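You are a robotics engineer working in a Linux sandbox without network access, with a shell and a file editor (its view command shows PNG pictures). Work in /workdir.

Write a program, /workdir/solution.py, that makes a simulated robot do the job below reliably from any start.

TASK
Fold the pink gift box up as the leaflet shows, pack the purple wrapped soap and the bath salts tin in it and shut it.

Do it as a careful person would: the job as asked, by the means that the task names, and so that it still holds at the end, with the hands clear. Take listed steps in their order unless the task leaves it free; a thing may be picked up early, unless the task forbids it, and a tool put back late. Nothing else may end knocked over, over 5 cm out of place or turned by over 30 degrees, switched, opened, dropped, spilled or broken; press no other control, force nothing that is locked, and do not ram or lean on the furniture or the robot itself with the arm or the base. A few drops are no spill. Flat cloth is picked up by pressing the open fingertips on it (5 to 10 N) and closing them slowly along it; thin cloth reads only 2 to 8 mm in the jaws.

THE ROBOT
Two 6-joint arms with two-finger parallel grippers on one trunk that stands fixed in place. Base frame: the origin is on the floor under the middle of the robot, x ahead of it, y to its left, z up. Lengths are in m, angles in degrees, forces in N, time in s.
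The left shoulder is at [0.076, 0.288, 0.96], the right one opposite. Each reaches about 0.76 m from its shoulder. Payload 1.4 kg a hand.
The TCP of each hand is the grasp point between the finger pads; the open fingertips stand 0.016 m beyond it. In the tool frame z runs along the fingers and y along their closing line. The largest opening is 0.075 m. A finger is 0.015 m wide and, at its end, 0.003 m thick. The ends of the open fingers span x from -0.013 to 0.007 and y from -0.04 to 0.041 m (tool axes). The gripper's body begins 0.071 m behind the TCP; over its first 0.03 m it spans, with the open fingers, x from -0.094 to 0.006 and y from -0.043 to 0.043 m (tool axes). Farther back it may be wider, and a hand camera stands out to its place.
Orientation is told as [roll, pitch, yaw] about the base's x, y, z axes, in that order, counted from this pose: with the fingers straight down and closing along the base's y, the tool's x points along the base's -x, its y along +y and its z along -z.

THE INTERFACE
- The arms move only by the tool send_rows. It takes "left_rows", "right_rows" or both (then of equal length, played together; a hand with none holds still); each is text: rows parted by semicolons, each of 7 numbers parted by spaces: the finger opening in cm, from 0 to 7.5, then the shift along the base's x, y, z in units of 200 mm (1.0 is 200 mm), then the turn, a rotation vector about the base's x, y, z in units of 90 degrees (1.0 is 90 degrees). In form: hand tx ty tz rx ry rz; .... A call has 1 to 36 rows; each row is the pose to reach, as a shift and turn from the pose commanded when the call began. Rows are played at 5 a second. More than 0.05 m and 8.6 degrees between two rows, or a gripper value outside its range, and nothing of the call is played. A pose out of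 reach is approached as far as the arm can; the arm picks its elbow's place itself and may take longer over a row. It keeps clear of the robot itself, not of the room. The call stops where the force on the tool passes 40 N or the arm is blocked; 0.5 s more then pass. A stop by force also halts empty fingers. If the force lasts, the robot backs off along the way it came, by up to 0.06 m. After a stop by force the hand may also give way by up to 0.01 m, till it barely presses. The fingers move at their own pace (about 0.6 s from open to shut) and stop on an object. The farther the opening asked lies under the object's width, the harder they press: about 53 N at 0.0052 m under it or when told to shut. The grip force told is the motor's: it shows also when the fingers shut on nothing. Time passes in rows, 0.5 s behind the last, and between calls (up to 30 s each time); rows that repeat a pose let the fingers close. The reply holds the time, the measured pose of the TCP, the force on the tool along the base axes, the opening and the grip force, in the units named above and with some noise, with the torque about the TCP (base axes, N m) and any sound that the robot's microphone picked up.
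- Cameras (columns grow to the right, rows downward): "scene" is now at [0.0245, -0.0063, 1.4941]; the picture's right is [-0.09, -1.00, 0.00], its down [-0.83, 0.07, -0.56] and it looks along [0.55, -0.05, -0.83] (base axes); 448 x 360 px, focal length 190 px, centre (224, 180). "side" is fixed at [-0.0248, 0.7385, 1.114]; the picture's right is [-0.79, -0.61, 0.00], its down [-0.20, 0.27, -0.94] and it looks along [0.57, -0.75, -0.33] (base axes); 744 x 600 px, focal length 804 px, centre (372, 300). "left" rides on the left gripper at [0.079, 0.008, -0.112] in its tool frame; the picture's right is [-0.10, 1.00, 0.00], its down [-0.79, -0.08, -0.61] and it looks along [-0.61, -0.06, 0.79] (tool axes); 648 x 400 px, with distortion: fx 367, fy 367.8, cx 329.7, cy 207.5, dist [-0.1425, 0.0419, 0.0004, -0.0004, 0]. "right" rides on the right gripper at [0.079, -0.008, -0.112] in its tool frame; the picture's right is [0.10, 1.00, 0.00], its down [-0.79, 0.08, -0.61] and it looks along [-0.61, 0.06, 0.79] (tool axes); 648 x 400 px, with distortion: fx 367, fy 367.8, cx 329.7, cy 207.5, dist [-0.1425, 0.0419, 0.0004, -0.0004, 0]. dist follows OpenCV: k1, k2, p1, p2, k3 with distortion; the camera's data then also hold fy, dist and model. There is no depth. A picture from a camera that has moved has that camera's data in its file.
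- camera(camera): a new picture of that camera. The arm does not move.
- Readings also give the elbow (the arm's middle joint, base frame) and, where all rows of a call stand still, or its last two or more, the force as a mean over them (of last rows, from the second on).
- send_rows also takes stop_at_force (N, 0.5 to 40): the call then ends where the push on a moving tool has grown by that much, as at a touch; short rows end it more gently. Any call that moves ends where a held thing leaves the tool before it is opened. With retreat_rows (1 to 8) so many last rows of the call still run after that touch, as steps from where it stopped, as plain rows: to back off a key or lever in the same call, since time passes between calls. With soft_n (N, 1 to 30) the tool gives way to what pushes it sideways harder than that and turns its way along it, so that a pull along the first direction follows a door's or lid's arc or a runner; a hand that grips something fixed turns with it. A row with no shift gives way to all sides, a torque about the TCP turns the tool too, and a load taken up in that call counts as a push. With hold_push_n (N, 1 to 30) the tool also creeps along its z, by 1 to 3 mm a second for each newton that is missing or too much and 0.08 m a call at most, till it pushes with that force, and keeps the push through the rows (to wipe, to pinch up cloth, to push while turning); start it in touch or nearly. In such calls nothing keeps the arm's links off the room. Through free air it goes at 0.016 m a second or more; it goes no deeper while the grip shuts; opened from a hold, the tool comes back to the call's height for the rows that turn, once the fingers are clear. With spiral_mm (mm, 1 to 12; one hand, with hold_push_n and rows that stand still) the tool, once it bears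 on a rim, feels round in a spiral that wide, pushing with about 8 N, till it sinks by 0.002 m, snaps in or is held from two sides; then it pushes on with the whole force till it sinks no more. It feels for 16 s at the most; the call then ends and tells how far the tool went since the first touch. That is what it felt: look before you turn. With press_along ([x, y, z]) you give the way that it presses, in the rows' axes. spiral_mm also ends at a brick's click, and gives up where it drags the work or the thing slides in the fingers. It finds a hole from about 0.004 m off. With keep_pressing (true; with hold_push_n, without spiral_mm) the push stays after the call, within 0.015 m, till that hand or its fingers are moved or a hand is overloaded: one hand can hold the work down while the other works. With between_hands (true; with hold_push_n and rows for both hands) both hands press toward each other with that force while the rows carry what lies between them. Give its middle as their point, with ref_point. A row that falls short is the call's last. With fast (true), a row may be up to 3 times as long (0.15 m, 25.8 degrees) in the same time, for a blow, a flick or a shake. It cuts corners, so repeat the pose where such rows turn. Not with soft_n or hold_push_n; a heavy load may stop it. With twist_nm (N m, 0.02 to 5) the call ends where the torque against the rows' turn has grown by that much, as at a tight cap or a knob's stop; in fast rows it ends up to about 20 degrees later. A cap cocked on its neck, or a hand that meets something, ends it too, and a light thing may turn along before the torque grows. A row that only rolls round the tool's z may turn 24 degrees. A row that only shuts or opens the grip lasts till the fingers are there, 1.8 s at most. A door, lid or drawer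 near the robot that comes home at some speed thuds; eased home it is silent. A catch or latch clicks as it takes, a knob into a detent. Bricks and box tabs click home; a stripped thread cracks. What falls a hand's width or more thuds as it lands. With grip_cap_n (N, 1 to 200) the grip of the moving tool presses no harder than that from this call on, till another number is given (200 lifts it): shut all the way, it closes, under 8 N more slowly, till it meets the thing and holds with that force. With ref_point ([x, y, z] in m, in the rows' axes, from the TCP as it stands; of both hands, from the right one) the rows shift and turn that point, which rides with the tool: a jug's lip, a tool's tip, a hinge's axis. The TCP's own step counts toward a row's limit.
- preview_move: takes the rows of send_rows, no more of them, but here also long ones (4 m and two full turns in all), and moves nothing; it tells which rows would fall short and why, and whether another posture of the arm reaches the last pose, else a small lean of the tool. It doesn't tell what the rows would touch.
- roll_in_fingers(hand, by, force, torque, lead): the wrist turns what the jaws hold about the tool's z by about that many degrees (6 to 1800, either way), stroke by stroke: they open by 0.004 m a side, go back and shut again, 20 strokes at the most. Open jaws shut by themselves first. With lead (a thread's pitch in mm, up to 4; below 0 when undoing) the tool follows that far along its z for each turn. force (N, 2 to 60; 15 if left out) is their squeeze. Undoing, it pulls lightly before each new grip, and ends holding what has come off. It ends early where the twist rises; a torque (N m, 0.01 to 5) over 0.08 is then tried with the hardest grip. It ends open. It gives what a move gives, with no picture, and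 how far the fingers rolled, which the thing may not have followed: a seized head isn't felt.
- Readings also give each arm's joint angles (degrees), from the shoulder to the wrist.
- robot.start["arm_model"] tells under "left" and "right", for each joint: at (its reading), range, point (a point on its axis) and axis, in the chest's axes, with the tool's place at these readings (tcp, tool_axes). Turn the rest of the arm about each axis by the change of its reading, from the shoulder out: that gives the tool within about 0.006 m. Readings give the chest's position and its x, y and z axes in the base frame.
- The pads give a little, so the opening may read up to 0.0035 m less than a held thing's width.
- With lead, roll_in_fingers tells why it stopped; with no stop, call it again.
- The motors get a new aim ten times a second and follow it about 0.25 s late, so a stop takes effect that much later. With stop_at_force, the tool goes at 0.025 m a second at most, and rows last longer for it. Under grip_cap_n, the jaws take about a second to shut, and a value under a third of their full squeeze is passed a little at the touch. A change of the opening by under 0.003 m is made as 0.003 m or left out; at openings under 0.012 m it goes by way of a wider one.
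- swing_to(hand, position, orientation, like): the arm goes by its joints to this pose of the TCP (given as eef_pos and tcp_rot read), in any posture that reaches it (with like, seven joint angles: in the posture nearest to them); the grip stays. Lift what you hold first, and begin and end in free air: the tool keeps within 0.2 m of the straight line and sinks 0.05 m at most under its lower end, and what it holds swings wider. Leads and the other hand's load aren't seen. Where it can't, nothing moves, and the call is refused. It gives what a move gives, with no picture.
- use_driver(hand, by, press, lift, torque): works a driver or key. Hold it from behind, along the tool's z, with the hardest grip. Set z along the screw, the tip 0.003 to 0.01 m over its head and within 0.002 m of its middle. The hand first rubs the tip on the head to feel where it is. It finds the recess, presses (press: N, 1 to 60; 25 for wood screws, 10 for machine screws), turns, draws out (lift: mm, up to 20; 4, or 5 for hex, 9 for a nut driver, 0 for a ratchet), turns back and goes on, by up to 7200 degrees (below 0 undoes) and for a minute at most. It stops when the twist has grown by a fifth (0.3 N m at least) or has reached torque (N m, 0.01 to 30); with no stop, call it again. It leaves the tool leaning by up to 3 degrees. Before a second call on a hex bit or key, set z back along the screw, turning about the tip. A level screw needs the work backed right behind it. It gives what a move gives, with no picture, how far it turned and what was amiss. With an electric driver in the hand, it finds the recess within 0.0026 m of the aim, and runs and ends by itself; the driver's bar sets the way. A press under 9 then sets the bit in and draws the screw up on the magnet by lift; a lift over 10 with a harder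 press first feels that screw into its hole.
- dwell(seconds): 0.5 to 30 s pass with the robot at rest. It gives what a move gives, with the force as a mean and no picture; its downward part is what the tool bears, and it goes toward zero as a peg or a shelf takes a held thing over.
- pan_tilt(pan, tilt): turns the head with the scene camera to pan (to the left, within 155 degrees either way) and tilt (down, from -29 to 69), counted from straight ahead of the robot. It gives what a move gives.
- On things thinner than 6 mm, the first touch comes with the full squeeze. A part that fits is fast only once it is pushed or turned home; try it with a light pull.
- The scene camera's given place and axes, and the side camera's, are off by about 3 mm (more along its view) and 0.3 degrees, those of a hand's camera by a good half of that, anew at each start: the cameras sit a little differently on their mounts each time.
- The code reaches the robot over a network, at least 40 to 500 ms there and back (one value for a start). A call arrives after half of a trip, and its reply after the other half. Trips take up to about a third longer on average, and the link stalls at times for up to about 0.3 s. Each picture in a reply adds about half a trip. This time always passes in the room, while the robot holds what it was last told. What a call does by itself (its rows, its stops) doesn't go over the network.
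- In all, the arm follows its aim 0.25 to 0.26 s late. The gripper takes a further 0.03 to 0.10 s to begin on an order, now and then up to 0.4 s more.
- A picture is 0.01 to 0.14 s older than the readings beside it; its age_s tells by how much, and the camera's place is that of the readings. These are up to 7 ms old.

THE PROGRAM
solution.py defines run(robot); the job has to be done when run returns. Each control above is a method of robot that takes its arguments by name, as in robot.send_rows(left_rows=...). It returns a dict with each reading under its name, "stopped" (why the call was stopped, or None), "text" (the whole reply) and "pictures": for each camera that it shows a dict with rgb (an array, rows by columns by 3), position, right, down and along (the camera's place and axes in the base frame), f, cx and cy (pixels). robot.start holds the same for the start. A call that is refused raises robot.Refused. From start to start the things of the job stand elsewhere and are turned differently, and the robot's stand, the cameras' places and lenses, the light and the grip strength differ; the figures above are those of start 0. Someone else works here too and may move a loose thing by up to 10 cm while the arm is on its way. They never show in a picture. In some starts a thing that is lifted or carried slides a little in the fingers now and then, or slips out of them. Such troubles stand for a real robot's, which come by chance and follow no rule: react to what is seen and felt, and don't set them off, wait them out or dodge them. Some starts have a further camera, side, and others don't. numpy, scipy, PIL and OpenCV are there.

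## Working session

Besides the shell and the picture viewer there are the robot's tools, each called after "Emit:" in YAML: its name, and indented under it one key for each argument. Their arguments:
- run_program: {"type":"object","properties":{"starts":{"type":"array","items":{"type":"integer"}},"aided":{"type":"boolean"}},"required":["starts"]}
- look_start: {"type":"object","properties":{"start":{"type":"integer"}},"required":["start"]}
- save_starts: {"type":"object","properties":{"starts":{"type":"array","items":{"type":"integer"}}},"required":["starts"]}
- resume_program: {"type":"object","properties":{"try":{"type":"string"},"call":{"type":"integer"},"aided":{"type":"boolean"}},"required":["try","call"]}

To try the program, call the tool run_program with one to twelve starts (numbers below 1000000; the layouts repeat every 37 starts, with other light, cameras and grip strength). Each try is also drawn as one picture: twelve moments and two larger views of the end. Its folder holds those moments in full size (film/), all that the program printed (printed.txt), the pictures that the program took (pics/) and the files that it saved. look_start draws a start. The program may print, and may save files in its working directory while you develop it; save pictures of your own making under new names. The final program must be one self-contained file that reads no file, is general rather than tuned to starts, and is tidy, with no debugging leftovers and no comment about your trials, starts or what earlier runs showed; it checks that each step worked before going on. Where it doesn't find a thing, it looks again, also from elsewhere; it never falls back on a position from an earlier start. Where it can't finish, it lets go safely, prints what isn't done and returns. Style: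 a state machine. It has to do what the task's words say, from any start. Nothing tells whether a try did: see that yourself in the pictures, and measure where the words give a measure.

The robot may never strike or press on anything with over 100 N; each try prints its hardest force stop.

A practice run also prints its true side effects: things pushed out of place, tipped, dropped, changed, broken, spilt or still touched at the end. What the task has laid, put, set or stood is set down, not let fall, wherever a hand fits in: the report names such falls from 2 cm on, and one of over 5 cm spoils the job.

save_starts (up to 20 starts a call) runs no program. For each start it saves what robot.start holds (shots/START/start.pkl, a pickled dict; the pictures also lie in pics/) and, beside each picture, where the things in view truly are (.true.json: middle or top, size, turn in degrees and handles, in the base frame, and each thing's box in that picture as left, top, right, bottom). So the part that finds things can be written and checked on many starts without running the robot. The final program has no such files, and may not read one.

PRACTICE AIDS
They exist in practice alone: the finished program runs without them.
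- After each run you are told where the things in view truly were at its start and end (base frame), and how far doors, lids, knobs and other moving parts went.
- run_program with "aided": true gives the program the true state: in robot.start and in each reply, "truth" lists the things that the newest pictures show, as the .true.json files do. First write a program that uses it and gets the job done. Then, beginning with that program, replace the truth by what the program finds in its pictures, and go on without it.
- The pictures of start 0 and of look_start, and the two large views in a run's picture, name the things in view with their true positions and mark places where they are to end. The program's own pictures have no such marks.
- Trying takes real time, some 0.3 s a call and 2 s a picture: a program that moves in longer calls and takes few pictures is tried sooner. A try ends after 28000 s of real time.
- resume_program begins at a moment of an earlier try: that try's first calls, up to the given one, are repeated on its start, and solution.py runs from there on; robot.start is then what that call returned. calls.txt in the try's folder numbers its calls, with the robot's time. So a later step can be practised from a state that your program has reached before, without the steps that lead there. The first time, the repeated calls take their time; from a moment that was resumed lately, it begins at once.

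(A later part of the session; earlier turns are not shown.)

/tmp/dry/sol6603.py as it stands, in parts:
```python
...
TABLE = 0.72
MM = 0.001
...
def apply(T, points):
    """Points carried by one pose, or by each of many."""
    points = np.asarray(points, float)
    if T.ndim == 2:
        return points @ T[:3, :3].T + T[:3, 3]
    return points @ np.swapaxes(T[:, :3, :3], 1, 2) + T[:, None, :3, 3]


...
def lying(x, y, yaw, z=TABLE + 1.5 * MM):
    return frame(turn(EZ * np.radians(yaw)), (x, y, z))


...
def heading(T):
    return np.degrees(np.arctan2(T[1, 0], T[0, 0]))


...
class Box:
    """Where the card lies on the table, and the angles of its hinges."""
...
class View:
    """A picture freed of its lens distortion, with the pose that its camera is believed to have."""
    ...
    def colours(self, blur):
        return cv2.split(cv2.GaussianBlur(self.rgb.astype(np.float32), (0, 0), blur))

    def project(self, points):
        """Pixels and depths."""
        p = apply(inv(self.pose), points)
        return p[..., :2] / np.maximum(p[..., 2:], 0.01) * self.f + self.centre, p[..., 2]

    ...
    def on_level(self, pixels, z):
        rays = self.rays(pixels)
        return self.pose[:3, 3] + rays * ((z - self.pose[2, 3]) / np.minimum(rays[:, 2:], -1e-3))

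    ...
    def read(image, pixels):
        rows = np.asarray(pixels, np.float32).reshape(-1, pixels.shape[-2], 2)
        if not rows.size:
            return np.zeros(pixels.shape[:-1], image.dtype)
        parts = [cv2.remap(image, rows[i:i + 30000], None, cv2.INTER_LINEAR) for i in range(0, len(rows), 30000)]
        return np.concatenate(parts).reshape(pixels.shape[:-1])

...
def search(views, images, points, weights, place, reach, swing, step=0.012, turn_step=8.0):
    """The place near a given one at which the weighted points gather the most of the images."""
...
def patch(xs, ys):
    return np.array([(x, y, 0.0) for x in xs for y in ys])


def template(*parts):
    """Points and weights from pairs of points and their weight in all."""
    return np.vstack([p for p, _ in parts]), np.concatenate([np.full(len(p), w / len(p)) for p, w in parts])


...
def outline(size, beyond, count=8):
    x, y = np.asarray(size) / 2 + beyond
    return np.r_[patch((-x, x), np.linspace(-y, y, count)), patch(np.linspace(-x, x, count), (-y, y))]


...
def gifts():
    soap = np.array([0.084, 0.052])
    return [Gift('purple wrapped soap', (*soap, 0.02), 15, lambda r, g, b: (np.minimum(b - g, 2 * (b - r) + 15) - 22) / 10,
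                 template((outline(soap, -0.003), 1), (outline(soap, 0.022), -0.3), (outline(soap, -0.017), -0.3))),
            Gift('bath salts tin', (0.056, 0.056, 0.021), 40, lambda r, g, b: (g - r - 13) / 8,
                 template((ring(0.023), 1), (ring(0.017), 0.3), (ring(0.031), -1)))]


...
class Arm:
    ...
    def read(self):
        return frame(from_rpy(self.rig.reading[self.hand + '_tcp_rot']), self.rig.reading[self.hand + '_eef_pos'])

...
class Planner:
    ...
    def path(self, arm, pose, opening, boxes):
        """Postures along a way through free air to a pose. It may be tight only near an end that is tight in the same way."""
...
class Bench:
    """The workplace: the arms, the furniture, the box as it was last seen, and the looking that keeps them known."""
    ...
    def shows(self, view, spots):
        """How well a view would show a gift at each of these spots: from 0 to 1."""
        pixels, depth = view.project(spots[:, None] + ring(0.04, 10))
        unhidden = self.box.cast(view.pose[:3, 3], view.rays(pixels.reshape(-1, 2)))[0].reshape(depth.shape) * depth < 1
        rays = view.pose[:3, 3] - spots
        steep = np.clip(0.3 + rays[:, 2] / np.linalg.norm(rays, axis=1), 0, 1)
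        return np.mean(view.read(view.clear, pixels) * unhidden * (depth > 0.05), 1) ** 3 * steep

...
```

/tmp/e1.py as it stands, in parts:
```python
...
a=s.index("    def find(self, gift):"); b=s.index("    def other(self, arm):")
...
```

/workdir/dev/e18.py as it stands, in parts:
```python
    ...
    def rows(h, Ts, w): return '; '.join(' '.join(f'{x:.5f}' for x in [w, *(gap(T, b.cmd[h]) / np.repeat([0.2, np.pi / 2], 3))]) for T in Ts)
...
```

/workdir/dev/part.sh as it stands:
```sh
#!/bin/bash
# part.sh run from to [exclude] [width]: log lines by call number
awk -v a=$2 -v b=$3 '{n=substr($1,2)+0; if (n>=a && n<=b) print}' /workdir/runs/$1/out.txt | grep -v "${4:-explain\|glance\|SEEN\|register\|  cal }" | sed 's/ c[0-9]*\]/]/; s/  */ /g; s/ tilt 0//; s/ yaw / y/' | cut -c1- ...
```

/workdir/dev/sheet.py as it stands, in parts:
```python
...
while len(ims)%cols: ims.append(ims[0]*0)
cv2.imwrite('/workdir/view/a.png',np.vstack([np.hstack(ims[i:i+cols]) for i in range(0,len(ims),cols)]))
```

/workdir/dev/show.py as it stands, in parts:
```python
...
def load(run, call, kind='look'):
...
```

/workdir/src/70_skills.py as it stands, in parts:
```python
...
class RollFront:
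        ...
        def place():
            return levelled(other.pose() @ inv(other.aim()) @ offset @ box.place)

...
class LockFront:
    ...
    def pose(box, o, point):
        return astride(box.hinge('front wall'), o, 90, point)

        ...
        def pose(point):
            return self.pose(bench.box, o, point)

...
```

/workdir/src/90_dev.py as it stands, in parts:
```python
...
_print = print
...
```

```bash
cd /workdir; dev/part.sh 105_start23 514 593 'explain|glance|SEEN|TRUE|sett' 200 | cut -c1-180 | head -70
```

```text
[514 t1704] explain 1 n 114/116 share 0.98 score 2832 missed [] | 484,360,768 y61.0 base=40 fw=90 wt=86 iw=93 lid=4 flap=19 rs=89 rfe=90 rbe=77 rw=99 ls=89 lfe=90 lbe=90 lw=99
[514 t1704] SEEN 484,360,768 y61.0 base=40 fw=90 wt=86 iw=93 lid=4 flap=19 rs=89 rfe=90 rbe=77 rw=99 ls=89 lfe=90 lbe=90 lw=99
[514 t1704] TRUE 487,367,768 y61.0 tilt 40 fw=90 wt=79 iw=100 bw=40 lid=4 flap=18 rs=89 rfe=90 rbe=91 rw=98 ls=89 lfe=90 lbe=89 lw=99
[514 t1704] == WORK fold the flap left flip=-1 tilt=0 y=0 dip=8 most=20 behind=23.35 cost=0.17
[516 t1712] glance n 55/81 share 0.68 score 4255 missed ['rbe'] view [ 0.9 -0.4 -0.9 -0. 0. -0.1] box -1,0
[517 t1714] pin_:746 l miss 1,1,1 w75 F 0,0,1 
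[518 t1717] pin_:749 l miss 3,1,12 w75 p 3,-2,-23 F 0,2,16 483,369,775 t=44
[518 t1717] down a= 17.9 lean -7.2 w 74.8 g 0.0 pin -25,3,-11 out 49,2,-20 card 5,-7,7 F 2,-2,16 cmd 24
[519 t1718] sque:763 l miss 1,2,12 w62 p 3,-2,-23 F -3,1,16 
[519 t1718] seize a= 18.5 lean -7.8 w 62.3 g 12.1 pin -24,3,-11 out 38,3,-19 card 5,-7,7 F 5,0,16 cmd 21
[520 t1721] sque:763 l miss -1,2,13 w46 p 3,-2,-23 F -6,1,19 487,367,776 t=45 bw=41 flap=57
[520 t1721] top 62 a= 57.2 lean 19.0 w 46.5 g 5.0 pin -21,1,-10 out 23,2,5 card 0,-8,8 F 7,2,19 cmd 48
[522 t1730] do:787 l miss 3,0,0 w74 F 0,0,-2 491,365,768 t=41 flap=30
[524 t1738] explain 1 n 83/99 share 0.84 score 2302 missed [] | 488,357,767 y60.8 base=40 fw=90 wt=86 iw=93 lid=5 flap=31 rs=89 rfe=90 rbe=77 rw=100 ls=89 lfe=90 lbe=90 lw=100
[524 t1738] SEEN 488,357,767 y60.8 base=40 fw=90 wt=86 iw=93 lid=5 flap=31 rs=89 rfe=90 rbe=77 rw=100 ls=89 lfe=90 lbe=90 lw=100
[524 t1738] TRUE 491,365,768 y61.0 tilt 41 fw=90 wt=79 iw=100 bw=41 lid=4 flap=30 rs=89 rfe=90 rbe=91 rw=98 ls=89 lfe=90 lbe=89 lw=99
[524 t1738] == WORK fold the flap left flip=-1 tilt=0 y=0 dip=0 most=20 behind=26.86 cost=0.04
[527 t1749] glance n 62/88 share 0.70 score 4526 missed ['rbe'] view [ 0.3 -0.8 -0.1 -0.2 -0. -0.4] box 0,0
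[528 t1751] pin_:746 l miss 1,0,1 w74 F -1,1,1 
[529 t1754] pin_:749 l miss 0,1,12 w74 p 3,-2,-23 F -1,2,18 487,367,776 t=45
[529 t1754] down a= 29.5 lean -0.0 w 74.0 g 0.0 pin -31,1,-10 out 43,0,-10 card 6,-8,8 F 3,-1,17 cmd 23
[530 t1757] sque:763 l miss 4,-1,11 w66 p 3,-2,-23 F -4,3,16 flap=32
[530 t1757] seize a= 32.1 lean 0.7 w 65.9 g 7.1 pin -31,1,-10 out 35,1,-9 card 6,-8,8 F 6,-1,15 cmd 24
[531 t1759] sque:763 l miss 0,0,12 w51 p 3,-2,-23 F -6,2,16 490,365,776 flap=60
[531 t1759] top 66 a= 60.0 lean 19.5 w 51.3 g 4.5 pin -27,0,-10 out 21,0,7 card 2,-8,9 F 8,1,16 cmd 51
[533 t1768] do:787 l miss 0,-1,0 w74 F -1,0,-2 494,363,768 t=41 flap=32
[535 t1777] explain 1 n 114/136 share 0.84 score 4192 missed [] | 490,354,768 y60.6 base=40 fw=90 wt=86 iw=93 lid=5 flap=33 rs=88 rfe=90 rbe=76 rw=100 ls=89 lfe=90 lbe=90 lw=100
[535 t1777] SEEN 490,354,768 y60.6 base=40 fw=90 wt=86 iw=93 lid=5 flap=33 rs=89 rfe=90 rbe=76 rw=100 ls=89 lfe=90 lbe=90 lw=100
[535 t1777] TRUE 494,363,768 y61.0 tilt 41 fw=90 wt=79 iw=100 bw=41 lid=4 flap=32 rs=89 rfe=90 rbe=91 rw=98 ls=89 lfe=90 lbe=89 lw=99
[535 t1777] == WORK fold the flap left flip=-1 tilt=0 y=0 dip=0 most=20 behind=27.46 cost=0.03
[538 t1788] glance n 63/89 share 0.71 score 4380 missed ['rbe'] view [ 0.1 -1.2 -0.7 -0.2 0. -0.5] box 0,1
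[539 t1790] pin_:746 l miss 2,0,2 w74 F 0,0,1 
[540 t1791] sett:816 l miss 2,2,1 w74 F -2,-1,-1 
[541 t1794] pin_:749 l miss -1,1,12 w74 p 3,-2,-23 F 0,2,17 490,365,776 t=45
[541 t1794] down a= 32.5 lean -0.2 w 74.0 g 0.0 pin -32,0,-11 out 42,0,-11 card 6,-9,8 F 3,-2,17 cmd 23
[542 t1797] sque:763 l miss 3,-1,12 w62 p 3,-2,-23 F -5,2,17 493,364,776 flap=36
[542 t1797] seize a= 35.7 lean 1.2 w 61.6 g 10.5 pin -31,0,-11 out 31,1,-9 card 3,-10,8 F 6,1,16 cmd 23
[543 t1800] do:777 l miss 4,-5,11 w35 p 3,-2,-23 F -8,3,18 512,354,776 t=46 flap=56
[543 t1800] top 108 a= 55.5 lean 20.7 w 35.0 g 12.4 pin -28,-2,-10 out 4,-2,2 card -19,-11,10 F 10,1,18 cmd 61
[545 t1820] do:787 l miss 1,1,0 w74 F 0,-1,-2 515,352,769 t=41 flap=33
[547 t1825] explain 1 n 69/153 share 0.45 score 2523 missed ['base', 'fw', 'ls', 'lfe'] | 500,349,764 y60.2 base=37 fw=90 wt=86 iw=93 lid=3 flap=78 rs=89 rfe=90 rbe=76 rw=99 ls=89 
[549 t1831] explain 2 n 247/270 share 0.91 score 6445 missed [] | 510,347,769 y60.8 base=41 fw=90 wt=86 iw=93 lid=3 flap=35 rs=89 rfe=90 rbe=76 rw=98 ls=89 lfe=90 lbe=90 lw=102
[549 t1831] SEEN 510,347,769 y60.8 base=41 fw=90 wt=86 iw=93 lid=3 flap=35 rs=89 rfe=90 rbe=76 rw=98 ls=89 lfe=90 lbe=90 lw=102
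[549 t1831] TRUE 515,352,769 y61.0 tilt 41 fw=90 wt=79 iw=100 bw=41 lid=4 flap=33 rs=89 rfe=90 rbe=91 rw=98 ls=89 lfe=90 lbe=89 lw=99
[549 t1831] == WORK fold the flap left flip=-1 tilt=0 y=0 dip=0 most=20 behind=28.47 cost=0.02
[551 t1836] glance n 61/88 share 0.69 score 4343 missed ['rbe'] view [ 0. 0.3 -1. -0.1 0.1 -0.1] box 0,0
[552 t1838] pin_:746 l miss 2,0,1 w74 F 0,0,0 
[553 t1839] sett:816 l miss 3,1,1 w74 F -2,-2,2 
[554 t1842] pin_:749 l miss 1,0,12 w74 p 3,-2,-23 F -2,1,18 512,354,777 t=46
[554 t1842] down a= 32.7 lean 0.4 w 73.8 g 0.0 pin -31,1,-11 out 43,1,-10 card 3,-8,8 F 4,1,17 cmd 25
[555 t1844] sque:763 l miss 4,-1,12 w66 p 3,-2,-23 F -4,1,17 flap=34
[555 t1844] seize a= 34.4 lean 1.2 w 65.8 g 9.4 pin -32,1,-10 out 34,2,-9 card 3,-8,8 F 5,1,17 cmd 24
[556 t1846] sque:763 l miss 0,0,13 w48 p 3,-2,-23 F -7,0,16 518,351,777 bw=42 flap=61
[556 t1846] top 73 a= 61.1 lean 20.1 w 47.8 g 3.3 pin -27,0,-10 out 17,1,6 card -4,-8,9 F 7,4,16 cmd 52
[558 t1855] do:787 l miss 1,1,1 w74 F -1,-1,-1 522,349,769 t=41 bw=41 flap=33
[560 t1860] explain 1 n 82/88 share 0.93 score 2567 missed [] | 515,343,769 y60.6 base=41 fw=90 wt=86 iw=93 lid=4 flap=35 rs=89 rfe=90 rbe=76 rw=99 ls=89 lfe=90 lbe=90 lw=102
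[560 t1860] SEEN 515,343,769 y60.6 base=41 fw=90 wt=86 iw=93 lid=4 flap=35 rs=89 rfe=90 rbe=76 rw=99 ls=89 lfe=90 lbe=90 lw=102
[560 t1860] TRUE 522,349,769 y61.0 tilt 41 fw=90 wt=79 iw=100 bw=41 lid=4 flap=33 rs=89 rfe=90 rbe=91 rw=98 ls=89 lfe=90 lbe=89 lw=99
[560 t1860] == WORK fold the flap left flip=-1 tilt=0 y=0 dip=0 most=20 behind=28.39 cost=0.02
[562 t1865] glance n 59/86 share 0.69 score 4250 missed ['rbe'] view [-1.1 0.2 -0.7 -0.1 0.3 -0.2] box 1,0
[563 t1867] pin_:746 l miss 1,0,2 w74 F 1,0,2 
[564 t1868] sett:816 l miss 1,1,1 w74 F -1,-1,0 
[565 t1871] pin_:749 l miss 0,1,13 w74 p 3,-2,-23 F -3,0,17 518,350,777 t=46
[565 t1871] down a= 33.2 lean 0.1 w 73.9 g 0.1 pin -32,1,-11 out 42,1,-11 card 2,-8,8 F 4,1,17 cmd 25
[566 t1874] sque:763 l miss 5,-1,12 w68 p 3,-2,-23 F -4,2,17 518,351,776 flap=34
[566 t1874] seize a= 33.6 lean 1.3 w 67.6 g 8.2 pin -33,2,-11 out 35,2,-9 card 3,-9,7 F 6,1,16 cmd 25
[567 t1876] sque:763 l miss 1,-1,13 w50 p 3,-2,-23 F -4,2,15 524,348,777 bw=42 flap=61
[567 t1876] top 74 a= 61.1 lean 19.9 w 50.4 g 4.1 pin -29,0,-11 out 18,1,7 card -4,-9,9 F 6,0,15 cmd 54
[569 t1885] do:787 l miss 1,1,0 w74 F -2,0,-2 530,345,769 t=41 bw=41 flap=34
[571 t1888] explain 1 n 83/100 share 0.83 score 4210 missed [] | 525,337,769 y60.5 base=41 fw=90 wt=86 iw=93 lid=5 flap=28 rs=89 rfe=90 rbe=76 rw=100 ls=89 lfe=90 lbe=88 lw=98
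```

```bash
cd /workdir; dev/part.sh 105_start25 81 90 'explain|glance|SEEN|TRUE|sett' 200 | cut -c1-170; dev/part.sh 105_start2 109 125 'explain|SEEN|TRUE|sett' 200 | cut -c1-170; grep -B6 -m1 'passed its limit' runs/105_start23/out.txt | cut -c1-170; dev/part.sh 105_start2 149 163 'zzz' 200 | cut -c1-150
```

```text
[81 t252] explain 1 n 92/118 share 0.78 score 5754 missed [] | 409,219,722 y26.5 rs=80
[81 t252] SEEN 409,219,721 y26.5 rs=80
[81 t252] TRUE 405,222,722 y27.0 rs=80
[81 t252] == WORK fold the left side left flip=1 tilt=0 y=-12 dip=8 most=28 behind=12.80 cost=0.08
[83 t260] glance n 45/64 share 0.70 score 4648 missed ['iw'] view [-0.9 -0.3 0.1 0. 0.1 -0.2] box 1,0
[84 t262] pin_:746 l miss 6,-5,2 w74 F -1,0,1 
[85 t263] sett:816 l miss 0,0,0 w74 F 1,-1,-2 
[86 t266] pin_:749 l miss 2,0,4 w74 p 4,2,-23 F -4,-1,21 405,222,721
[86 t266] down a= 0.1 lean -7.4 w 74.0 g 0.0 pin -14,-12,-2 out 59,-12,-12 card 3,-4,0 F 4,-1,21 cmd 28
[87 t268] sque:763 l miss 0,0,4 w65 p 4,2,-23 F -4,-3,20 405,221,721
[87 t268] seize a= 0.1 lean -7.9 w 65.1 g 12.4 pin -14,-12,-3 out 51,-13,-12 card 4,-3,0 F 5,1,20 cmd 28
[88 t271] stopped: stopped in row 10 (left hand): the force on the tool passed its limit at 40 N (the reading
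[88 t271] sque:763 l miss 0,0,0 w56 F 0,0,0 409,223,722 ls=18
[88 t271] PRINT Setback: stopped in row 10 (left hand): the force on the tool passed its limit at 40 N (the readings are from after the stop)
[109 t360] explain 1 n 124/166 share 0.75 score 6507 missed [] | 364,335,721 y24.4 rs=79 ls=25
[109 t360] SEEN 364,335,721 y24.4 rs=79 ls=25
[109 t360] TRUE 367,337,722 y24.0 rs=79 ls=24
[109 t360] == WORK fold the left side left flip=-1 tilt=0 y=12 dip=0 most=44 behind=16.85 cost=0.25
[111 t369] glance n 52/65 share 0.80 score 5083 missed [] view [-0.8 -0.9 0.8 0.1 0.1 0.3] box 0,0
[112 t370] pin_:746 l miss 3,-1,3 w74 F 1,0,0 
[113 t371] sett:816 l miss 3,0,0 w74 F 0,0,-2 
[114 t373] stopped: stopped in row 4 (left hand): the force on the tool passed its limit at 40 N (the readings
[114 t373] pin_:749 l miss 0,0,0 w74 F 0,0,1 367,337,721
[114 t373] PRINT Setback: stopped in row 4 (left hand): the force on the tool passed its limit at 40 N (the readings are from after the stop)
[116 t376] explain 1 n 64/83 share 0.77 score 4714 missed [] | 366,336,722 y24.0 rs=80 ls=26
[116 t376] SEEN 366,336,721 y24.0 rs=80 ls=26
[116 t376] TRUE 367,337,722 y24.0 rs=79 ls=24
[116 t376] == WORK fold the left side left flip=-1 tilt=0 y=12 dip=0 most=44 behind=17.32 cost=0.37
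[119 t379] glance n 52/70 share 0.74 score 4992 missed ['rw'] view [0.5 0.2 0.4 0.2 0.2 0.1] box 0,0
[120 t381] pin_:746 l miss 3,-1,1 w74 F 0,0,0 367,337,722
[121 t382] sett:816 l miss 0,0,0 w74 F 0,0,-1 
[122 t385] pin_:749 l miss 1,-1,2 w74 p 4,2,-23 F -4,-1,27 367,337,721
[122 t385] down a= 23.7 lean 0.1 w 73.5 g 0.3 pin -19,10,0 out 54,11,0 card -1,-1,0 F 5,-1,27 cmd 35
[123 t387] sque:763 l miss 7,1,2 w66 p 4,2,-23 F -6,-1,26 
[123 t387] seize a= 23.9 lean 1.5 w 65.8 g 12.6 pin -19,10,0 out 46,10,1 card -1,-1,0 F 6,-1,26 cmd 28
[124 t388] stopped: stopped in row 6 (left hand): the force on the tool passed its limit at 40 N (the readings
[124 t388] sque:763 l miss 0,0,0 w60 F 1,0,0 370,339,722
[124 t388] PRINT Setback: stopped in row 6 (left hand): the force on the tool passed its limit at 40 N (the readings are from after the stop)
[41 t110 c15]     pin_:746 l miss 2,1,2 w75  F 0,0,2 
[42 t111 c15]     sett:816 l miss 2,0,1 w75  F 1,0,-2 
[43 t114 c15]     pin_:749 l miss 2,-1,3 w75 p 4,-1,-23 F -5,3,23 385,319,721
[43 t114 c15]    down    a=  0.0 lean  -7.3 w 74.9 g 0.0 pin -14,35,-2 out 60,35,-11 card -3,-9,0 F 5,-2,23 cmd 30
[44 t116 c15]     sque:763 l miss 0,-2,3 w65 p 4,-1,-23 F -4,1,20 384,320,721
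[44 t116 c15]    seize   a=  0.3 lean  -7.4 w 64.7 g 12.8 pin -13,35,-2 out 51,35,-10 card -2,-10,0 F 4,0,20 cmd 32
[45 t119 c15]   stopped: stopped in row 10 (left hand): the force on the tool passed its limit at 40 N (the reading
[149 t470] explain 1 n 129/147 share 0.88 score 5855 missed [] | 379,341,721 y24.3 rs=80 ls=80
[149 t470] SEEN 379,341,721 y24.3 rs=80 ls=80
[149 t470] TRUE 379,344,722 y24.0 rs=79 ls=81
[149 t470] == WORK fold the right back ear left flip=-1 tilt=-85.00 y=-3.00 cost=0.06 | right side=left side flip=-1 tilt=40.00 y=25.00 cost=0.29
[154 t488] register n 123/143 share 0.86 score 3701 missed [] -4,3,-8,-1,-2,-1
[154 t488] cal right [ 0.1 0.2 -0. -0.6 2. -0. ] moved -4,-1,-2 [ 0. -0.2 -0.2] misfit [0.]
[156 t496] register n 72/84 share 0.86 score 3146 missed [] -6,3,3,0,0,0
[156 t496] cal right [ 0.4 -0.1 0.2 -0.5 2.1 0. ] moved -4,0,-2 [ 0.2 -0.2 -0.2] misfit [0.2 0.2]
[158 t501] register n 141/161 share 0.88 score 2584 missed [] 0,0,2,0,0,0
[158 t501] cal right [ 0. 0.1 0.2 -0.5 1.4 0. ] moved -4,1,-1 [ 0. -0.8 -0.2] misfit [0.5 0.3 0.4]
[160 t504] register n 140/161 share 0.87 score 3320 missed [] 3,-2,1,0,0,0
[160 t504] cal right [-0.1 -0.4 0.7 -0.4 1. 0.1] moved -2,2,-4 [-0.1 -1.1 -0.2] misfit [0.4 0.5 0.7 1.1]
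[162 t506] register n 138/144 share 0.96 score 3970 missed [] -1,0,0,0,0,-1
[162 t506] cal right [-0.1 -0.3 0.8 -0.6 1. 0.2] moved -3,1,-3 [-0.2 -1. -0.2] misfit [0.4 0.5 0.7 1.1 0.7]
[162 t506] PRINT Setback: the right arm could not be calibrated
[163 t506] explain 1 n 122/131 share 0.93 score 3355 missed [] | 378,344,721 y24.5 rs=79 ls=80
[163 t506] SEEN 378,344,721 y24.5 rs=79 ls=80
[163 t506] TRUE 379,344,722 y24.0 rs=79 ls=81
[163 t506] == WORK fold the right back ear left flip=-1 tilt=-85.00 y=-3.00 cost=0.06 | right side=left side flip=-1 tilt=40.00 y=25.00 cost=0.28
```

```bash
cd /workdir; cat src/40_motion.py; sed -n 125,175p src/20_card.py
```

```text
# ---------------------------------------------------------------- moving the arms

HOME = {hand: frame(DOWN, (0.30, y, 0.95)) for hand, y in zip(HANDS, (0.42, -0.42))}

# A point of a move: the tool's pose, the opening (m) and the force (N) to push with. None keeps what was.
Key = collections.namedtuple('Key', 'pose opening push', defaults=(None, None, None))


def camera_pose(picture):
    return frame(square([picture['right'], picture['down'], picture['along']]), picture['position'])


def backed(pose, distance):
    return pose @ shift(-EZ * distance)


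def raised(pose, height):
    return shift(EZ * height) @ pose


def tip_gap(A, B):
    return gap(A @ shift(TIP), B @ shift(TIP))


def steps_in(change, step, turn_step):
    return max(np.linalg.norm(change[:3]) / step, np.degrees(np.linalg.norm(change[3:])) / turn_step)


def between(a, b, t):
    """The key that lies at t on the fingertips' straight way from a to b."""
    d = tip_gap(b.pose, a.pose) * t
    return Key(shift(d[:3]) @ about(apply(a.pose, TIP), d[3:]) @ a.pose, b.opening, a.push + (b.push - a.push) * t)


class Arm:
    """One arm: its calibration, and what it has been told."""

    def __init__(self, rig, hand):
        start = rig.reading
        self.rig, self.hand = rig, hand
        self.nominal = self.chain = Chain(start['arm_model'][hand], np.array(start['chest position']))
        self.calibrated, self.misses = None, 0
        self.mount = self.lens = inv(self.read()) @ camera_pose(start['pictures'][hand])
        self.sight = View(start['pictures'][hand], self.mount)
        self.hide(self.sight, 0.04, np.eye(4))
        # In the tool frame: the point that pushes, and the block that the hand carries.
        self.contact, self.load = TIP, None
        # The pose that the robot was last told, and whether that is known only roughly.
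        self.commanded, self.adrift = self.read(), True
        self.stop()

    def stop(self):
        """Takes the place where the arm is for its aim."""
        self.goal, self.opening, self.push, self.lag = self.joints(), min(self.width(), 0.075), NONE, np.zeros(6)

    def read(self):
        return frame(from_rpy(self.rig.reading[self.hand + '_tcp_rot']), self.rig.reading[self.hand + '_eef_pos'])

    def width(self):
        return max(self.rig.reading[self.hand + '_grip_width'], 0)

    def grip(self):
        return self.rig.reading[self.hand + '_grip_force']

    def joints(self):
        return self.nominal.solve([self.read()])[0][0]

    def pose(self):
        return self.chain.poses(self.joints())[0]

    def aim(self):
        return self.chain.poses(self.goal)[0]

    def miss(self):
        """From where the point of contact is to where it should be."""
        return apply(self.aim(), self.contact) - apply(self.pose(), self.contact)

    def go(self, *keys, **options):
        self.rig.move({self: keys}, **options)

    def swing(self, pose):
        """Goes to a pose in free air, after which the robot's command is known exactly."""
        joints = self.chain.solve([pose])[0][0]
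        target = self.nominal.poses(joints)[0]
        self.rig.call('swing_to', hand=self.hand, position=target[:3, 3].tolist(),
                      orientation=to_rpy(target[:3, :3]).tolist(), like=np.insert(np.degrees(joints), 2, 0).tolist())
        self.commanded, self.goal, self.lag, self.adrift = target, joints, np.zeros(6), False

    def withdraw(self):
        """Opens the fingers a little, and backs them out and up as far as the arm can follow."""
        out, opening = self.nominal.way_out(self.read(), 0.05), min(self.width() + 0.015, 0.075)
        here, out, up = (Key(pose, opening, NONE) for pose in (self.read(), out, self.nominal.way_out(raised(out, 0.04), 0)))
        keys = [here] * 4 + [between(a, b, t) for a, b in ((here, out), (out, up)) for t in np.linspace(0.2, 1, 5)]
        with contextlib.suppress(Setback):
            self.rig.play({self: keys}, False, {'grip_cap_n': 200})
        self.stop()

    def settle(self, tries=2, within=0.0008):
        """Leans each joint against its friction till the tool is at its aim."""
        for _ in range(tries):
            if np.linalg.norm(self.miss()) < within:
                break
            joints = self.joints()
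            error, lead = self.goal - joints, self.nominal.solve([self.commanded])[0][0] - joints
            size = np.where(error * lead > 0, np.clip(np.abs(lead), 0.6 * LAG, 2 * LAG), 0.8 * LAG)
            self.lag = np.where(np.abs(error) > np.radians(0.04), np.sign(error) * size, 0.5 * lead)
            self.go(Key())

    def lead(self, joints, key):
        """By how much the joints must be sent on to push as a key says, or as hard as the robot lets them."""
        (lead,), (far,) = self.chain.yields(joints, key.push, self.contact)
        return lead * min(1, MOST_LEAD / far)

    def commands(self, keys):
        """What to tell the robot so that the tool passes these keys and pushes as they say."""
        path, short = self.chain.solve([key.pose for key in keys])
        beyond = np.abs(np.clip(path, self.chain.low, self.chain.high) - path)
        if short.max() > 0.015 or beyond.max() > 0.2 or np.abs(np.diff(np.r_[[self.goal], path], axis=0)).max() > 0.7:
            raise Setback(f'the {self.hand} arm cannot follow')
        leads = []
        for joints, key in zip(path, keys):
            change = joints - self.goal
            self.lag = np.where(np.abs(change) > 1e-4, np.clip(self.lag + 3 * change, -LAG, LAG), self.lag)
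            self.goal, self.opening, self.push = joints, key.opening, key.push
            leads.append(self.lag + (self.lead(joints, key) if key.push.any() else 0))
        poses = self.nominal.poses(np.clip(path + leads, self.chain.low + 0.03, self.chain.high - 0.03))
        return [Key(pose, key.opening, NONE) for pose, key in zip(poses, keys)]

    def hide(self, view, opening, tool):
        for part in hand_parts(round(opening, 3))[:3]:
            view.hide(apply(tool, part))

    def hide_whole(self, view):
        joints = self.joints()
        for part in hand_parts(round(self.width(), 3)):
            view.hide(apply(self.pose(), part), 8)
        places = [apply(T[0], p) for T, p in zip(self.chain.links(joints), self.chain.point)]
        ball = np.r_[np.eye(3), -np.eye(3)] * 0.05
        for a, b in zip(places[1:], places[2:]):
            view.hide(np.r_[a + ball, b + ball], 2)

    def picture(self):
        picture = self.rig.call('camera', camera=self.hand)['pictures'][self.hand]
        joints = self.nominal.solve([camera_pose(picture) @ inv(self.mount)])[0][0]
        tool = self.chain.poses(joints)[0]
        view = View(picture, tool @ self.lens)
        view.joints = joints
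        self.hide(view, self.width(), tool)
        view.hide(SHELF.grid(12))
        self.rig.arms[OTHER[self.hand]].hide_whole(view)
        return view


class Rig:
    """The robot, with its newest readings and a count of the clicks that it has heard."""

    def __init__(self, robot):
        self.robot, self.reading, self.clicks = robot, robot.start, 0
        self.arms = {hand: Arm(self, hand) for hand in HANDS}

    def call(self, name, **arguments):
        try:
            reply = getattr(self.robot, name)(**arguments)
        except self.robot.Refused as refusal:
            raise Setback(f'{name} was refused: {refusal}') from None
        if 'left_eef_pos' in reply:
            self.reading = reply
        self.clicks += ' '.join(re.findall('heard:.*', reply['text'])).count('click')
        return reply

    def wait(self, seconds):
        self.call('dwell', seconds=seconds)

    def picture(self):
        picture = self.call('camera', camera='scene')['pictures']['scene']
        view = View(picture, camera_pose(picture))
        for arm in self.arms.values():
            arm.hide_whole(view)
        return view

    def move(self, keys, step=0.03, turn_step=6.0, hold=0, carrying=False, **options):
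        """Takes one or both arms through their keys, in rows of at most step (m) and turn_step (degrees)."""
        now = {arm: Key(arm.aim(), arm.opening, arm.push) for arm in keys}
        paths = {arm: [] for arm in keys}
        for stage in zip(*keys.values()):
            stage = [key if isinstance(key, Key) else Key(key) for key in stage]
            then = {arm: Key(*(old if new is None else new for old, new in zip(now[arm], key)))
                    for arm, key in zip(keys, stage)}
            count = int(max(max(steps_in(tip_gap(then[arm].pose, now[arm].pose), step, turn_step),
                                np.linalg.norm(then[arm].push - now[arm].push) / 3) for arm in keys)) + 1
            for arm in keys:
                paths[arm] += [between(now[arm], then[arm], (i + 1) / count) for i in range(count)]
            now = then
        try:
            self.play({arm: arm.commands(path + path[-1:] * hold) for arm, path in paths.items()}, carrying, options)
        except Setback:
            for arm in keys:
                arm.stop()
            raise

    def play(self, commands, carrying, options):
        queue = collections.deque(zip(*commands.values()))
        while queue:
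            rows, last = [], [Key(arm.commanded, None, NONE) for arm in commands]
            while queue and len(rows) < 36:
                if max(steps_in(gap(b.pose, a.pose), 0.049, 8.5) for a, b in zip(last, queue[0])) > 1:
                    queue.appendleft([between(a, b, 0.5) for a, b in zip(last, queue[0])])
                else:
                    last = queue.popleft()
                    rows.append(last)
            text = {}
            for arm, column in zip(commands, zip(*rows)):
                numbers = [(np.clip(key.opening * 100, 0, 7.5), *gap(key.pose, arm.commanded) / np.repeat([0.2, np.pi / 2], 3))
                           for key in column]
                text[arm.hand + '_rows'] = '; '.join(' '.join(f'{x:.5f}' for x in row) for row in numbers)
            reply = self.call('send_rows', **text, **options)
            stopped = reply['stopped']
            for arm, key in zip(commands, last):
                arm.commanded = key.pose
                arm.adrift |= 'out of reach' in reply['text']
            if stopped:
                self.resume(commands)
                if carrying or 'left the tool' not in stopped:
                    raise Setback(stopped.split(';')[0])
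                queue.extendleft(rows[max(int(re.search(r'row (\d+)', stopped)[1]) - 1, 0):][::-1])

    def resume(self, moving):
        """A stop makes both arms forget their commands. One that was only holding is given its own back."""
        holding = {arm: [Key(arm.commanded, arm.opening, NONE)] * 2 for arm in self.arms.values() if arm not in moving and arm.push.any()}
        for arm in self.arms.values():
            arm.commanded, arm.adrift = arm.read(), True
        if holding:
            self.play(holding, False, {})
        return np.einsum('nij,nj->ni', T[:, :3, :3], RIM.point) + T[:, :3, 3]

    def hinge(self, name):
        return self.frames[parent(name)] @ CREASES[name]

    def point(self, x, y, z, name=None):
        return apply(self.frames[name], np.array([x, y, z]) * MM)

    def behind(self, name, x, y, off=0):
        """Middle of the shut fingertips when they stand off mm from a panel's outer face."""
        return self.point(x, y, -4.5 - off, name)

    def block(self, name):
        outline = np.array(LAYOUT[name][3])
        return Block(self.frames[name], np.r_[outline.min(0), -HALF_CARD] * MM, np.r_[outline.max(0), HALF_CARD] * MM)

    def cast(self, eye, rays):
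        """Per ray: the inverse of its length to the card (0 for a miss), and whether it meets a pink face."""
        normals = np.einsum('kij,kpj->kpi', self.stack[:, :3, :3], PLANES[..., :3])
        height = PLANES[..., 3] + np.einsum('kpi,ki->kp', normals, self.stack[:, :3, 3] - eye)
        slopes = (normals / (height + 1e-9)[..., None]).astype(np.float32)
        rays = np.ascontiguousarray(rays.T, np.float32)
        near, pink = np.zeros(rays.shape[1], np.float32), np.zeros(rays.shape[1], bool)
        for slope, facing, cut in zip(slopes, height < 0, IS_CUT):
            s = slope @ rays
            enter = s[facing].min(0, initial=1e3)
            hit = (enter > s[~facing].max(0, initial=0)) & (enter > near)
            near[hit] = enter[hit]
            pink[hit] = s[facing & cut][:, hit].min(0, initial=2e3) > enter[hit]
        return near, pink
```

```bash
cd /workdir; cat dev/st.py; cat dev/show.py | head -30; ls runs | tail -40 | tr '\n' ' '; du -sh runs
```

```text
"""helpers: load a saved state with the current sources"""
import glob, sys, os
text = '\n\n'.join(open(f).read() for f in sorted(glob.glob('/workdir/src/[1-9]*.py')))
exec(compile(text, 'all', 'exec'))
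np.set_printoptions(precision=2, suppress=True, linewidth=200)
def P(*a): _print(*a)
def state(run, call):
    DEV.robot = SimpleNamespace(start={})
    job, calls, truth = Loader(io.BytesIO(zlib.decompress(open(f'/workdir/runs/{run}/state_{call:04d}.bin', 'rb').read()))).load()
    DEV.job, DEV.truth = job, truth
    return job, job.bench
CONFIG['save'] = 0
"""show.py RUN CALL kind : overlay of the fit on the views"""
exec(open('/workdir/dev/lib.py').read())
def load(run, call, kind='look'):
    d = pickle.load(open(glob.glob(f'/workdir/runs/{run}/v_{int(call):04d}_{kind}.pkl')[0], 'rb'))
    views = []
    for v in d['views']:
        u = View.__new__(View); u.pose, u.f, u.centre, u.size = v['pose'], v['f'], v['centre'], v['size']
        u.clear = cv2.imdecode(v['clear'], 0); u.rgb = np.ascontiguousarray(cv2.imdecode(v['jpg'], 1)[..., ::-1])
        r, g, b = u.colours(0.7); white, dark, purple = np.maximum(b - 205, 0), np.maximum(60 - r, 0), np.maximum(b - r - 20, 0)
        u.pink = np.clip(r + b - 2 * g + 0.8 * white - 0.5 * dark - 6 * purple, -25, 70); views.append(u)
    return d, views
if __name__ == '__main__':
    ims = []
    for spec in sys.argv[2:]:
        call, _, kind = spec.partition(':')
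        d, views = load(sys.argv[1], call, kind or 'look')
        for v, p in zip(views, d['fit'][2]): v.pose = p
        ims += [overlay(v, Box(*d['fit'][:2])) for v in views]
    sheet(ims, min(2, len(ims)), 1400 if len(ims) > 1 else 800)
097_start12 097_start15 097_start17 097_start20 097_start34 097_start5 097_start7 098_start1 098_start15 098_start20 098_start24 098_start33 098_start34 098_start5 098_start7 101_start10 101_start11 101_start14 101_start16 101_start18 101_start19 101_start2 101_start4 101_start6 101_start9 102_start18 103_start16 104_start16 105_start16 105_start18 105_start2 105_start23 105_start25 105_start27 105_start29 105_start30 105_start31 105_start32 105_start35 105_start6 5.4G	runs
```

```bash
cd /workdir; cat > dev/giftset.py <<'EOF'
"""collects views that show a gift"""
exec(open('/workdir/dev/st.py').read())
def view_of(v):
    u = View.__new__(View); u.pose, u.f, u.centre, u.size = v['pose'], v['f'], v['centre'], v['size']
    u.clear = cv2.imdecode(v['clear'], 0); u.rgb = np.ascontiguousarray(cv2.imdecode(v['jpg'], 1)[..., ::-1]); return u
if __name__ == '__main__':
    out = []
    for run in sorted(glob.glob('/workdir/runs/09[678]_*') + glob.glob('/workdir/runs/10[15]_*')):
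        n = collections.Counter()
        for f in sorted(glob.glob(run + '/v_*.pkl')):
            d = pickle.load(open(f, 'rb')); v = d['views'][-1]
            u = View.__new__(View); u.pose, u.f, u.centre, u.size = v['pose'], v['f'], v['centre'], v['size']; u.clear = cv2.imdecode(v['clear'], 0)
            box = Box(d['place'], d['angle']); s = {}
            for g in gifts():
                t = d['truth'].get(g.name)
                if t: s[g.name] = (Bench.shows(SimpleNamespace(box=box), u, np.array([[*t['centre'][:2], 0.743]]))[0], t['centre'], t.get('yaw'))
            key = tuple(k for k in s if s[k][0] > 0.45)
            key = key or (('none',) if s and max(x[0] for x in s.values()) == 0 else ())
            inbox = any(np.linalg.norm(np.array(s[k][1][:2]) - box.place[:2, 3]) < 0.06 for k in key if k in s)
            if key and n[key, inbox] < 4:
                n[key, inbox] += 1; out.append(dict(run=os.path.basename(run), call=f[-13:], view=v, gifts=s, inbox=inbox))
    pickle.dump(out, open('/tmp/giftset.pkl', 'wb')); _print(len(out))
EOF
time python3 dev/giftset.py
cat > /tmp/g.py <<'EOF'
__name__='x'
exec(open('/workdir/dev/giftset.py').read())
D=pickle.load(open('/tmp/giftset.pkl','rb')); G=gifts(); tiles=[]; rows=[]
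for d in D:
    u=view_of(d['view'])
    for g in G:
        s=d['gifts'].get(g.name)
        if not s or s[0]<0.45: continue
        im=[np.clip(g.tint(*u.colours(1.2)),-1,1)*u.clear]
        p,sc=search([u],im,*g.marks,lying(*s[1][:2],0,TABLE+0.003+g.size[2]),0.03,0 if g.round else 90,0.008,10)
        px=u.project(apply(p,patch(np.arange(-60,60)*MM,np.arange(-45,45)*MM)))[0]
        tile=cv2.remap(u.rgb,px.reshape(120,90,2).astype(np.float32),None,cv2.INTER_LINEAR)[...,::-1].copy()
        cv2.putText(tile,f"{sc:.2f}",(2,12),0,0.45,(0,0,255),1); cv2.putText(tile,d['run'][:3]+'_'+d['run'][9:],(2,116),0,0.4,(0,0,255),1)
        rows.append((g.round,sc,tile))
for rnd in (False,True):
    r=sorted([x for x in rows if x[0]==rnd],key=lambda x:x[1]); _print(len(r),np.percentile([x[1] for x in r],[0,5,10,25,50,90]))
    tiles+=[x[2] for x in r[:48 if not rnd else 16]]
cv2.imwrite('/workdir/view/a.png',np.vstack([np.hstack(tiles[i:i+16]) for i in range(0,len(tiles),16)]))
EOF
python3 /tmp/g.py
```

```text
730
380 [-0.25 -0.09 -0.06  0.19  0.41  0.89]
334 [-0.13 -0.12 -0.05  0.24  0.78  1.  ]
real	0m20.785s
user	0m18.124s
sys	0m1.021s
```

View /workdir/view/a.png

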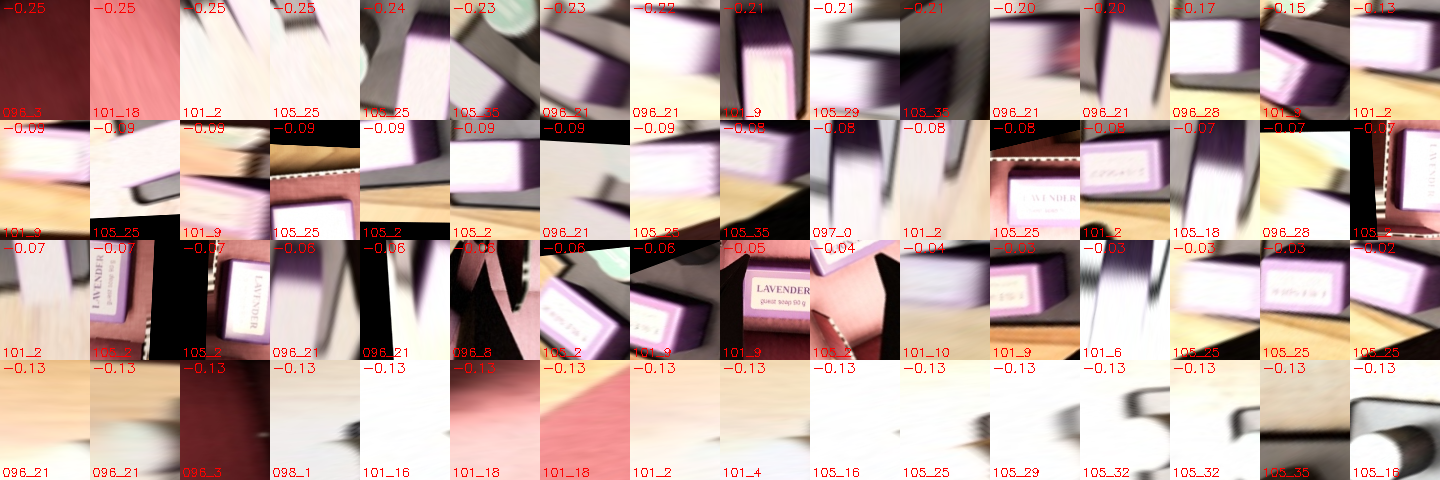

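```bash
cd /workdir; sed -i "s/s\[g.name\] = (Bench.shows(SimpleNamespace(box=box), u, np.array(\[\[\*t\['centre'\]\[:2\], 0.743\]\]))\[0\], t\['centre'\], t.get('yaw'))/s[g.name] = (Bench.shows(SimpleNamespace(box=box), u, np.array([[*t['centre'][:2], 0.743]]))[0], t['centre'], t.get('yaw')); r = u.pose[:3, 3] - t['centre']; s[g.name] = (s[g.name][0] if r[2] > 0.62 * np.linalg.norm(r) or s[g.name][0] == 0 else 0.01, *s[g.name][1:])/; s/< 4:/< 5:/; s/s\[k\]\[0\] > 0.45/s[k][0] > 0.6/; s/09\[678\]/09[2-8]/" dev/giftset.py; python3 dev/giftset.py; sed -i 's/s\[0\]<0.45/s[0]<0.6/' /tmp/g.py; python3 /tmp/g.py
```

```text
365
105 [-0.09 -0.05  0.21  0.55  0.81  0.96]
47 [-0.    0.91  0.96  1.    1.    1.  ]
```

View /workdir/view/a.png

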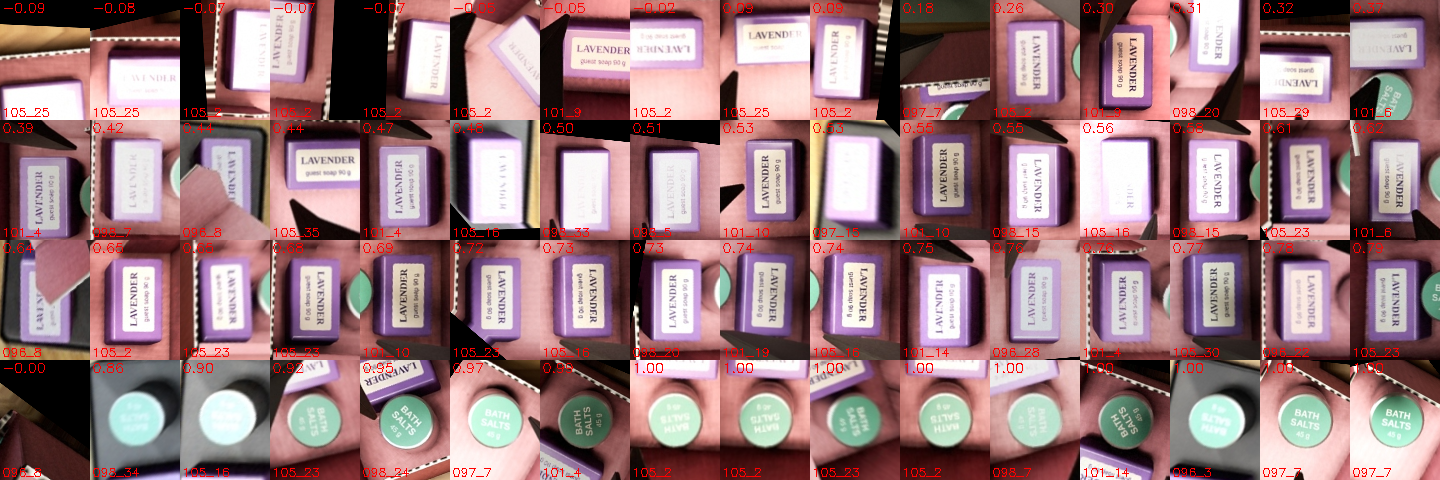

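```bash
cd /workdir; cat > /tmp/g2.py <<'EOF'
__name__='x'
exec(open('/workdir/dev/giftset.py').read())
D=pickle.load(open('/tmp/giftset.pkl','rb')); g=gifts()[0]; soap=np.array([0.084,0.052])
T={'old':g.tint,
 'a':lambda r,g,b:(np.minimum(b-g-15, b-g-0.5*(r-g)-5))/8,
 'b':lambda r,g,b:(np.minimum(b-g-14, b-g-0.55*(r-g)-3))/6,
 'c':lambda r,g,b:(np.minimum(b-g-12, b-g-0.45*(r-g)-6))/6,
 'd':lambda r,g,b:(np.minimum(b-g-12, b-g-0.6*(r-g)))/6}
M={'old':g.marks,'m1':template((outline(soap,-0.003),1),(outline(soap,0.022),-0.3),(outline(soap,-0.017),-0.15)),}
res=collections.defaultdict(list); neg=collections.defaultdict(list); err=collections.defaultdict(list); cols=[]
for d in D:
    u=view_of(d['view']); s=d['gifts'].get(g.name); c=u.colours(1.2)
    if not s: continue
    for tn,t in T.items():
      im=[np.clip(t(*c),-1,1)*u.clear]
      for mn,m in M.items():
        if s[0]>=0.6:
            p,sc=search([u],im,*m,lying(*s[1][:2],0,0.743),0.03,90,0.008,10); res[tn,mn].append(sc); err[tn,mn].append(abs((heading(p)-s[2]+90)%180-90) if sc>0.45 else 0)
            if (tn,mn)==('a','old'):
                px=u.project(apply(p,outline(soap,-0.003)))[0]; cols.append((d['run'],sc,*[np.median(u.read(k,px)) for k in c]))
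        elif s[0]==0 and mn=='old' and len(neg[tn,mn])<130:
            mid=u.on_level(u.centre[None]-[0,60],0.743)[0]
            if np.linalg.norm(mid[:2]-s[1][:2])>0.22 and np.linalg.norm(mid-u.pose[:3,3])<0.5:
                neg[tn,mn].append(search([u],im,*m,lying(*mid[:2],0,0.743),0.12,90,0.008,10)[1])
for k in res: _print(k,np.percentile(res[k],[0,3,5,10,25,50]),'miss',np.sum(np.array(res[k])<0.45),'yaw',np.percentile(err[k],[50,90,100]),'neg',np.sort(neg[k])[-4:],len(neg[k]))
for c in sorted(cols,key=lambda c:c[1])[:12]: _print(c[0],np.array(c[1:]))
EOF
time python3 /tmp/g2.py
```

```text
('old', 'old') [-0.09 -0.07 -0.05  0.21  0.55  0.81] miss 20 yaw [0.56 1.84 3.33] neg [0.14 0.14 0.16 0.16] 130
('old', 'm1') [-0.2  -0.16 -0.12  0.15  0.5   0.79] miss 23 yaw [0.56 1.84 3.67] neg [] 0
('a', 'old') [0.19 0.42 0.5  0.8  0.87 0.92] miss 5 yaw [ 0.89  2.   88.56] neg [0.14 0.14 0.16 0.16] 130
('a', 'm1') [0.14 0.38 0.46 0.79 0.86 0.93] miss 6 yaw [0.89 2.   6.67] neg [] 0
('b', 'old') [0.19 0.44 0.68 0.82 0.87 0.92] miss 4 yaw [ 0.89  2.64 88.56] neg [0.14 0.14 0.16 0.16] 130
('b', 'm1') [0.14 0.39 0.46 0.81 0.87 0.93] miss 6 yaw [0.89 2.18 6.67] neg [] 0
('c', 'old') [0.19 0.41 0.66 0.81 0.86 0.91] miss 4 yaw [ 0.89  2.44 88.56] neg [0.16 0.16 0.16 0.17] 130
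('c', 'm1') [0.14 0.38 0.46 0.8  0.87 0.93] miss 6 yaw [0.89 2.58 6.67] neg [] 0
('d', 'old') [0.19 0.48 0.75 0.81 0.87 0.92] miss 3 yaw [ 0.89  2.84 88.56] neg [0.16 0.16 0.18 0.2 ] 130
('d', 'm1') [0.14 0.41 0.65 0.81 0.87 0.93] miss 5 yaw [0.89 2.96 4.78] neg [] 0
097_start7 [ 0.19 64.73 56.27 41.79]
105_start25 [  0.3  208.41 175.81 197.18]
101_start6 [  0.39 139.76 110.26 143.46]
105_start2 [  0.42 160.69 120.98 154.38]
096_start8 [  0.43 165.7  128.48 146.93]
105_start2 [  0.46 182.38 138.11 180.02]
096_start8 [  0.66 169.25 132.21 168.18]
101_start9 [  0.74 186.96 121.17 172.18]
105_start2 [  0.77 131.59  86.96 129.09]
105_start16 [  0.78 141.65  93.63 153.62]
096_start28 [  0.79 144.81 106.12 152.77]
105_start16 [  0.81 239.06 221.67 247.94]
real	1m16.956s
user	1m16.207s
sys	0m0.932s
```

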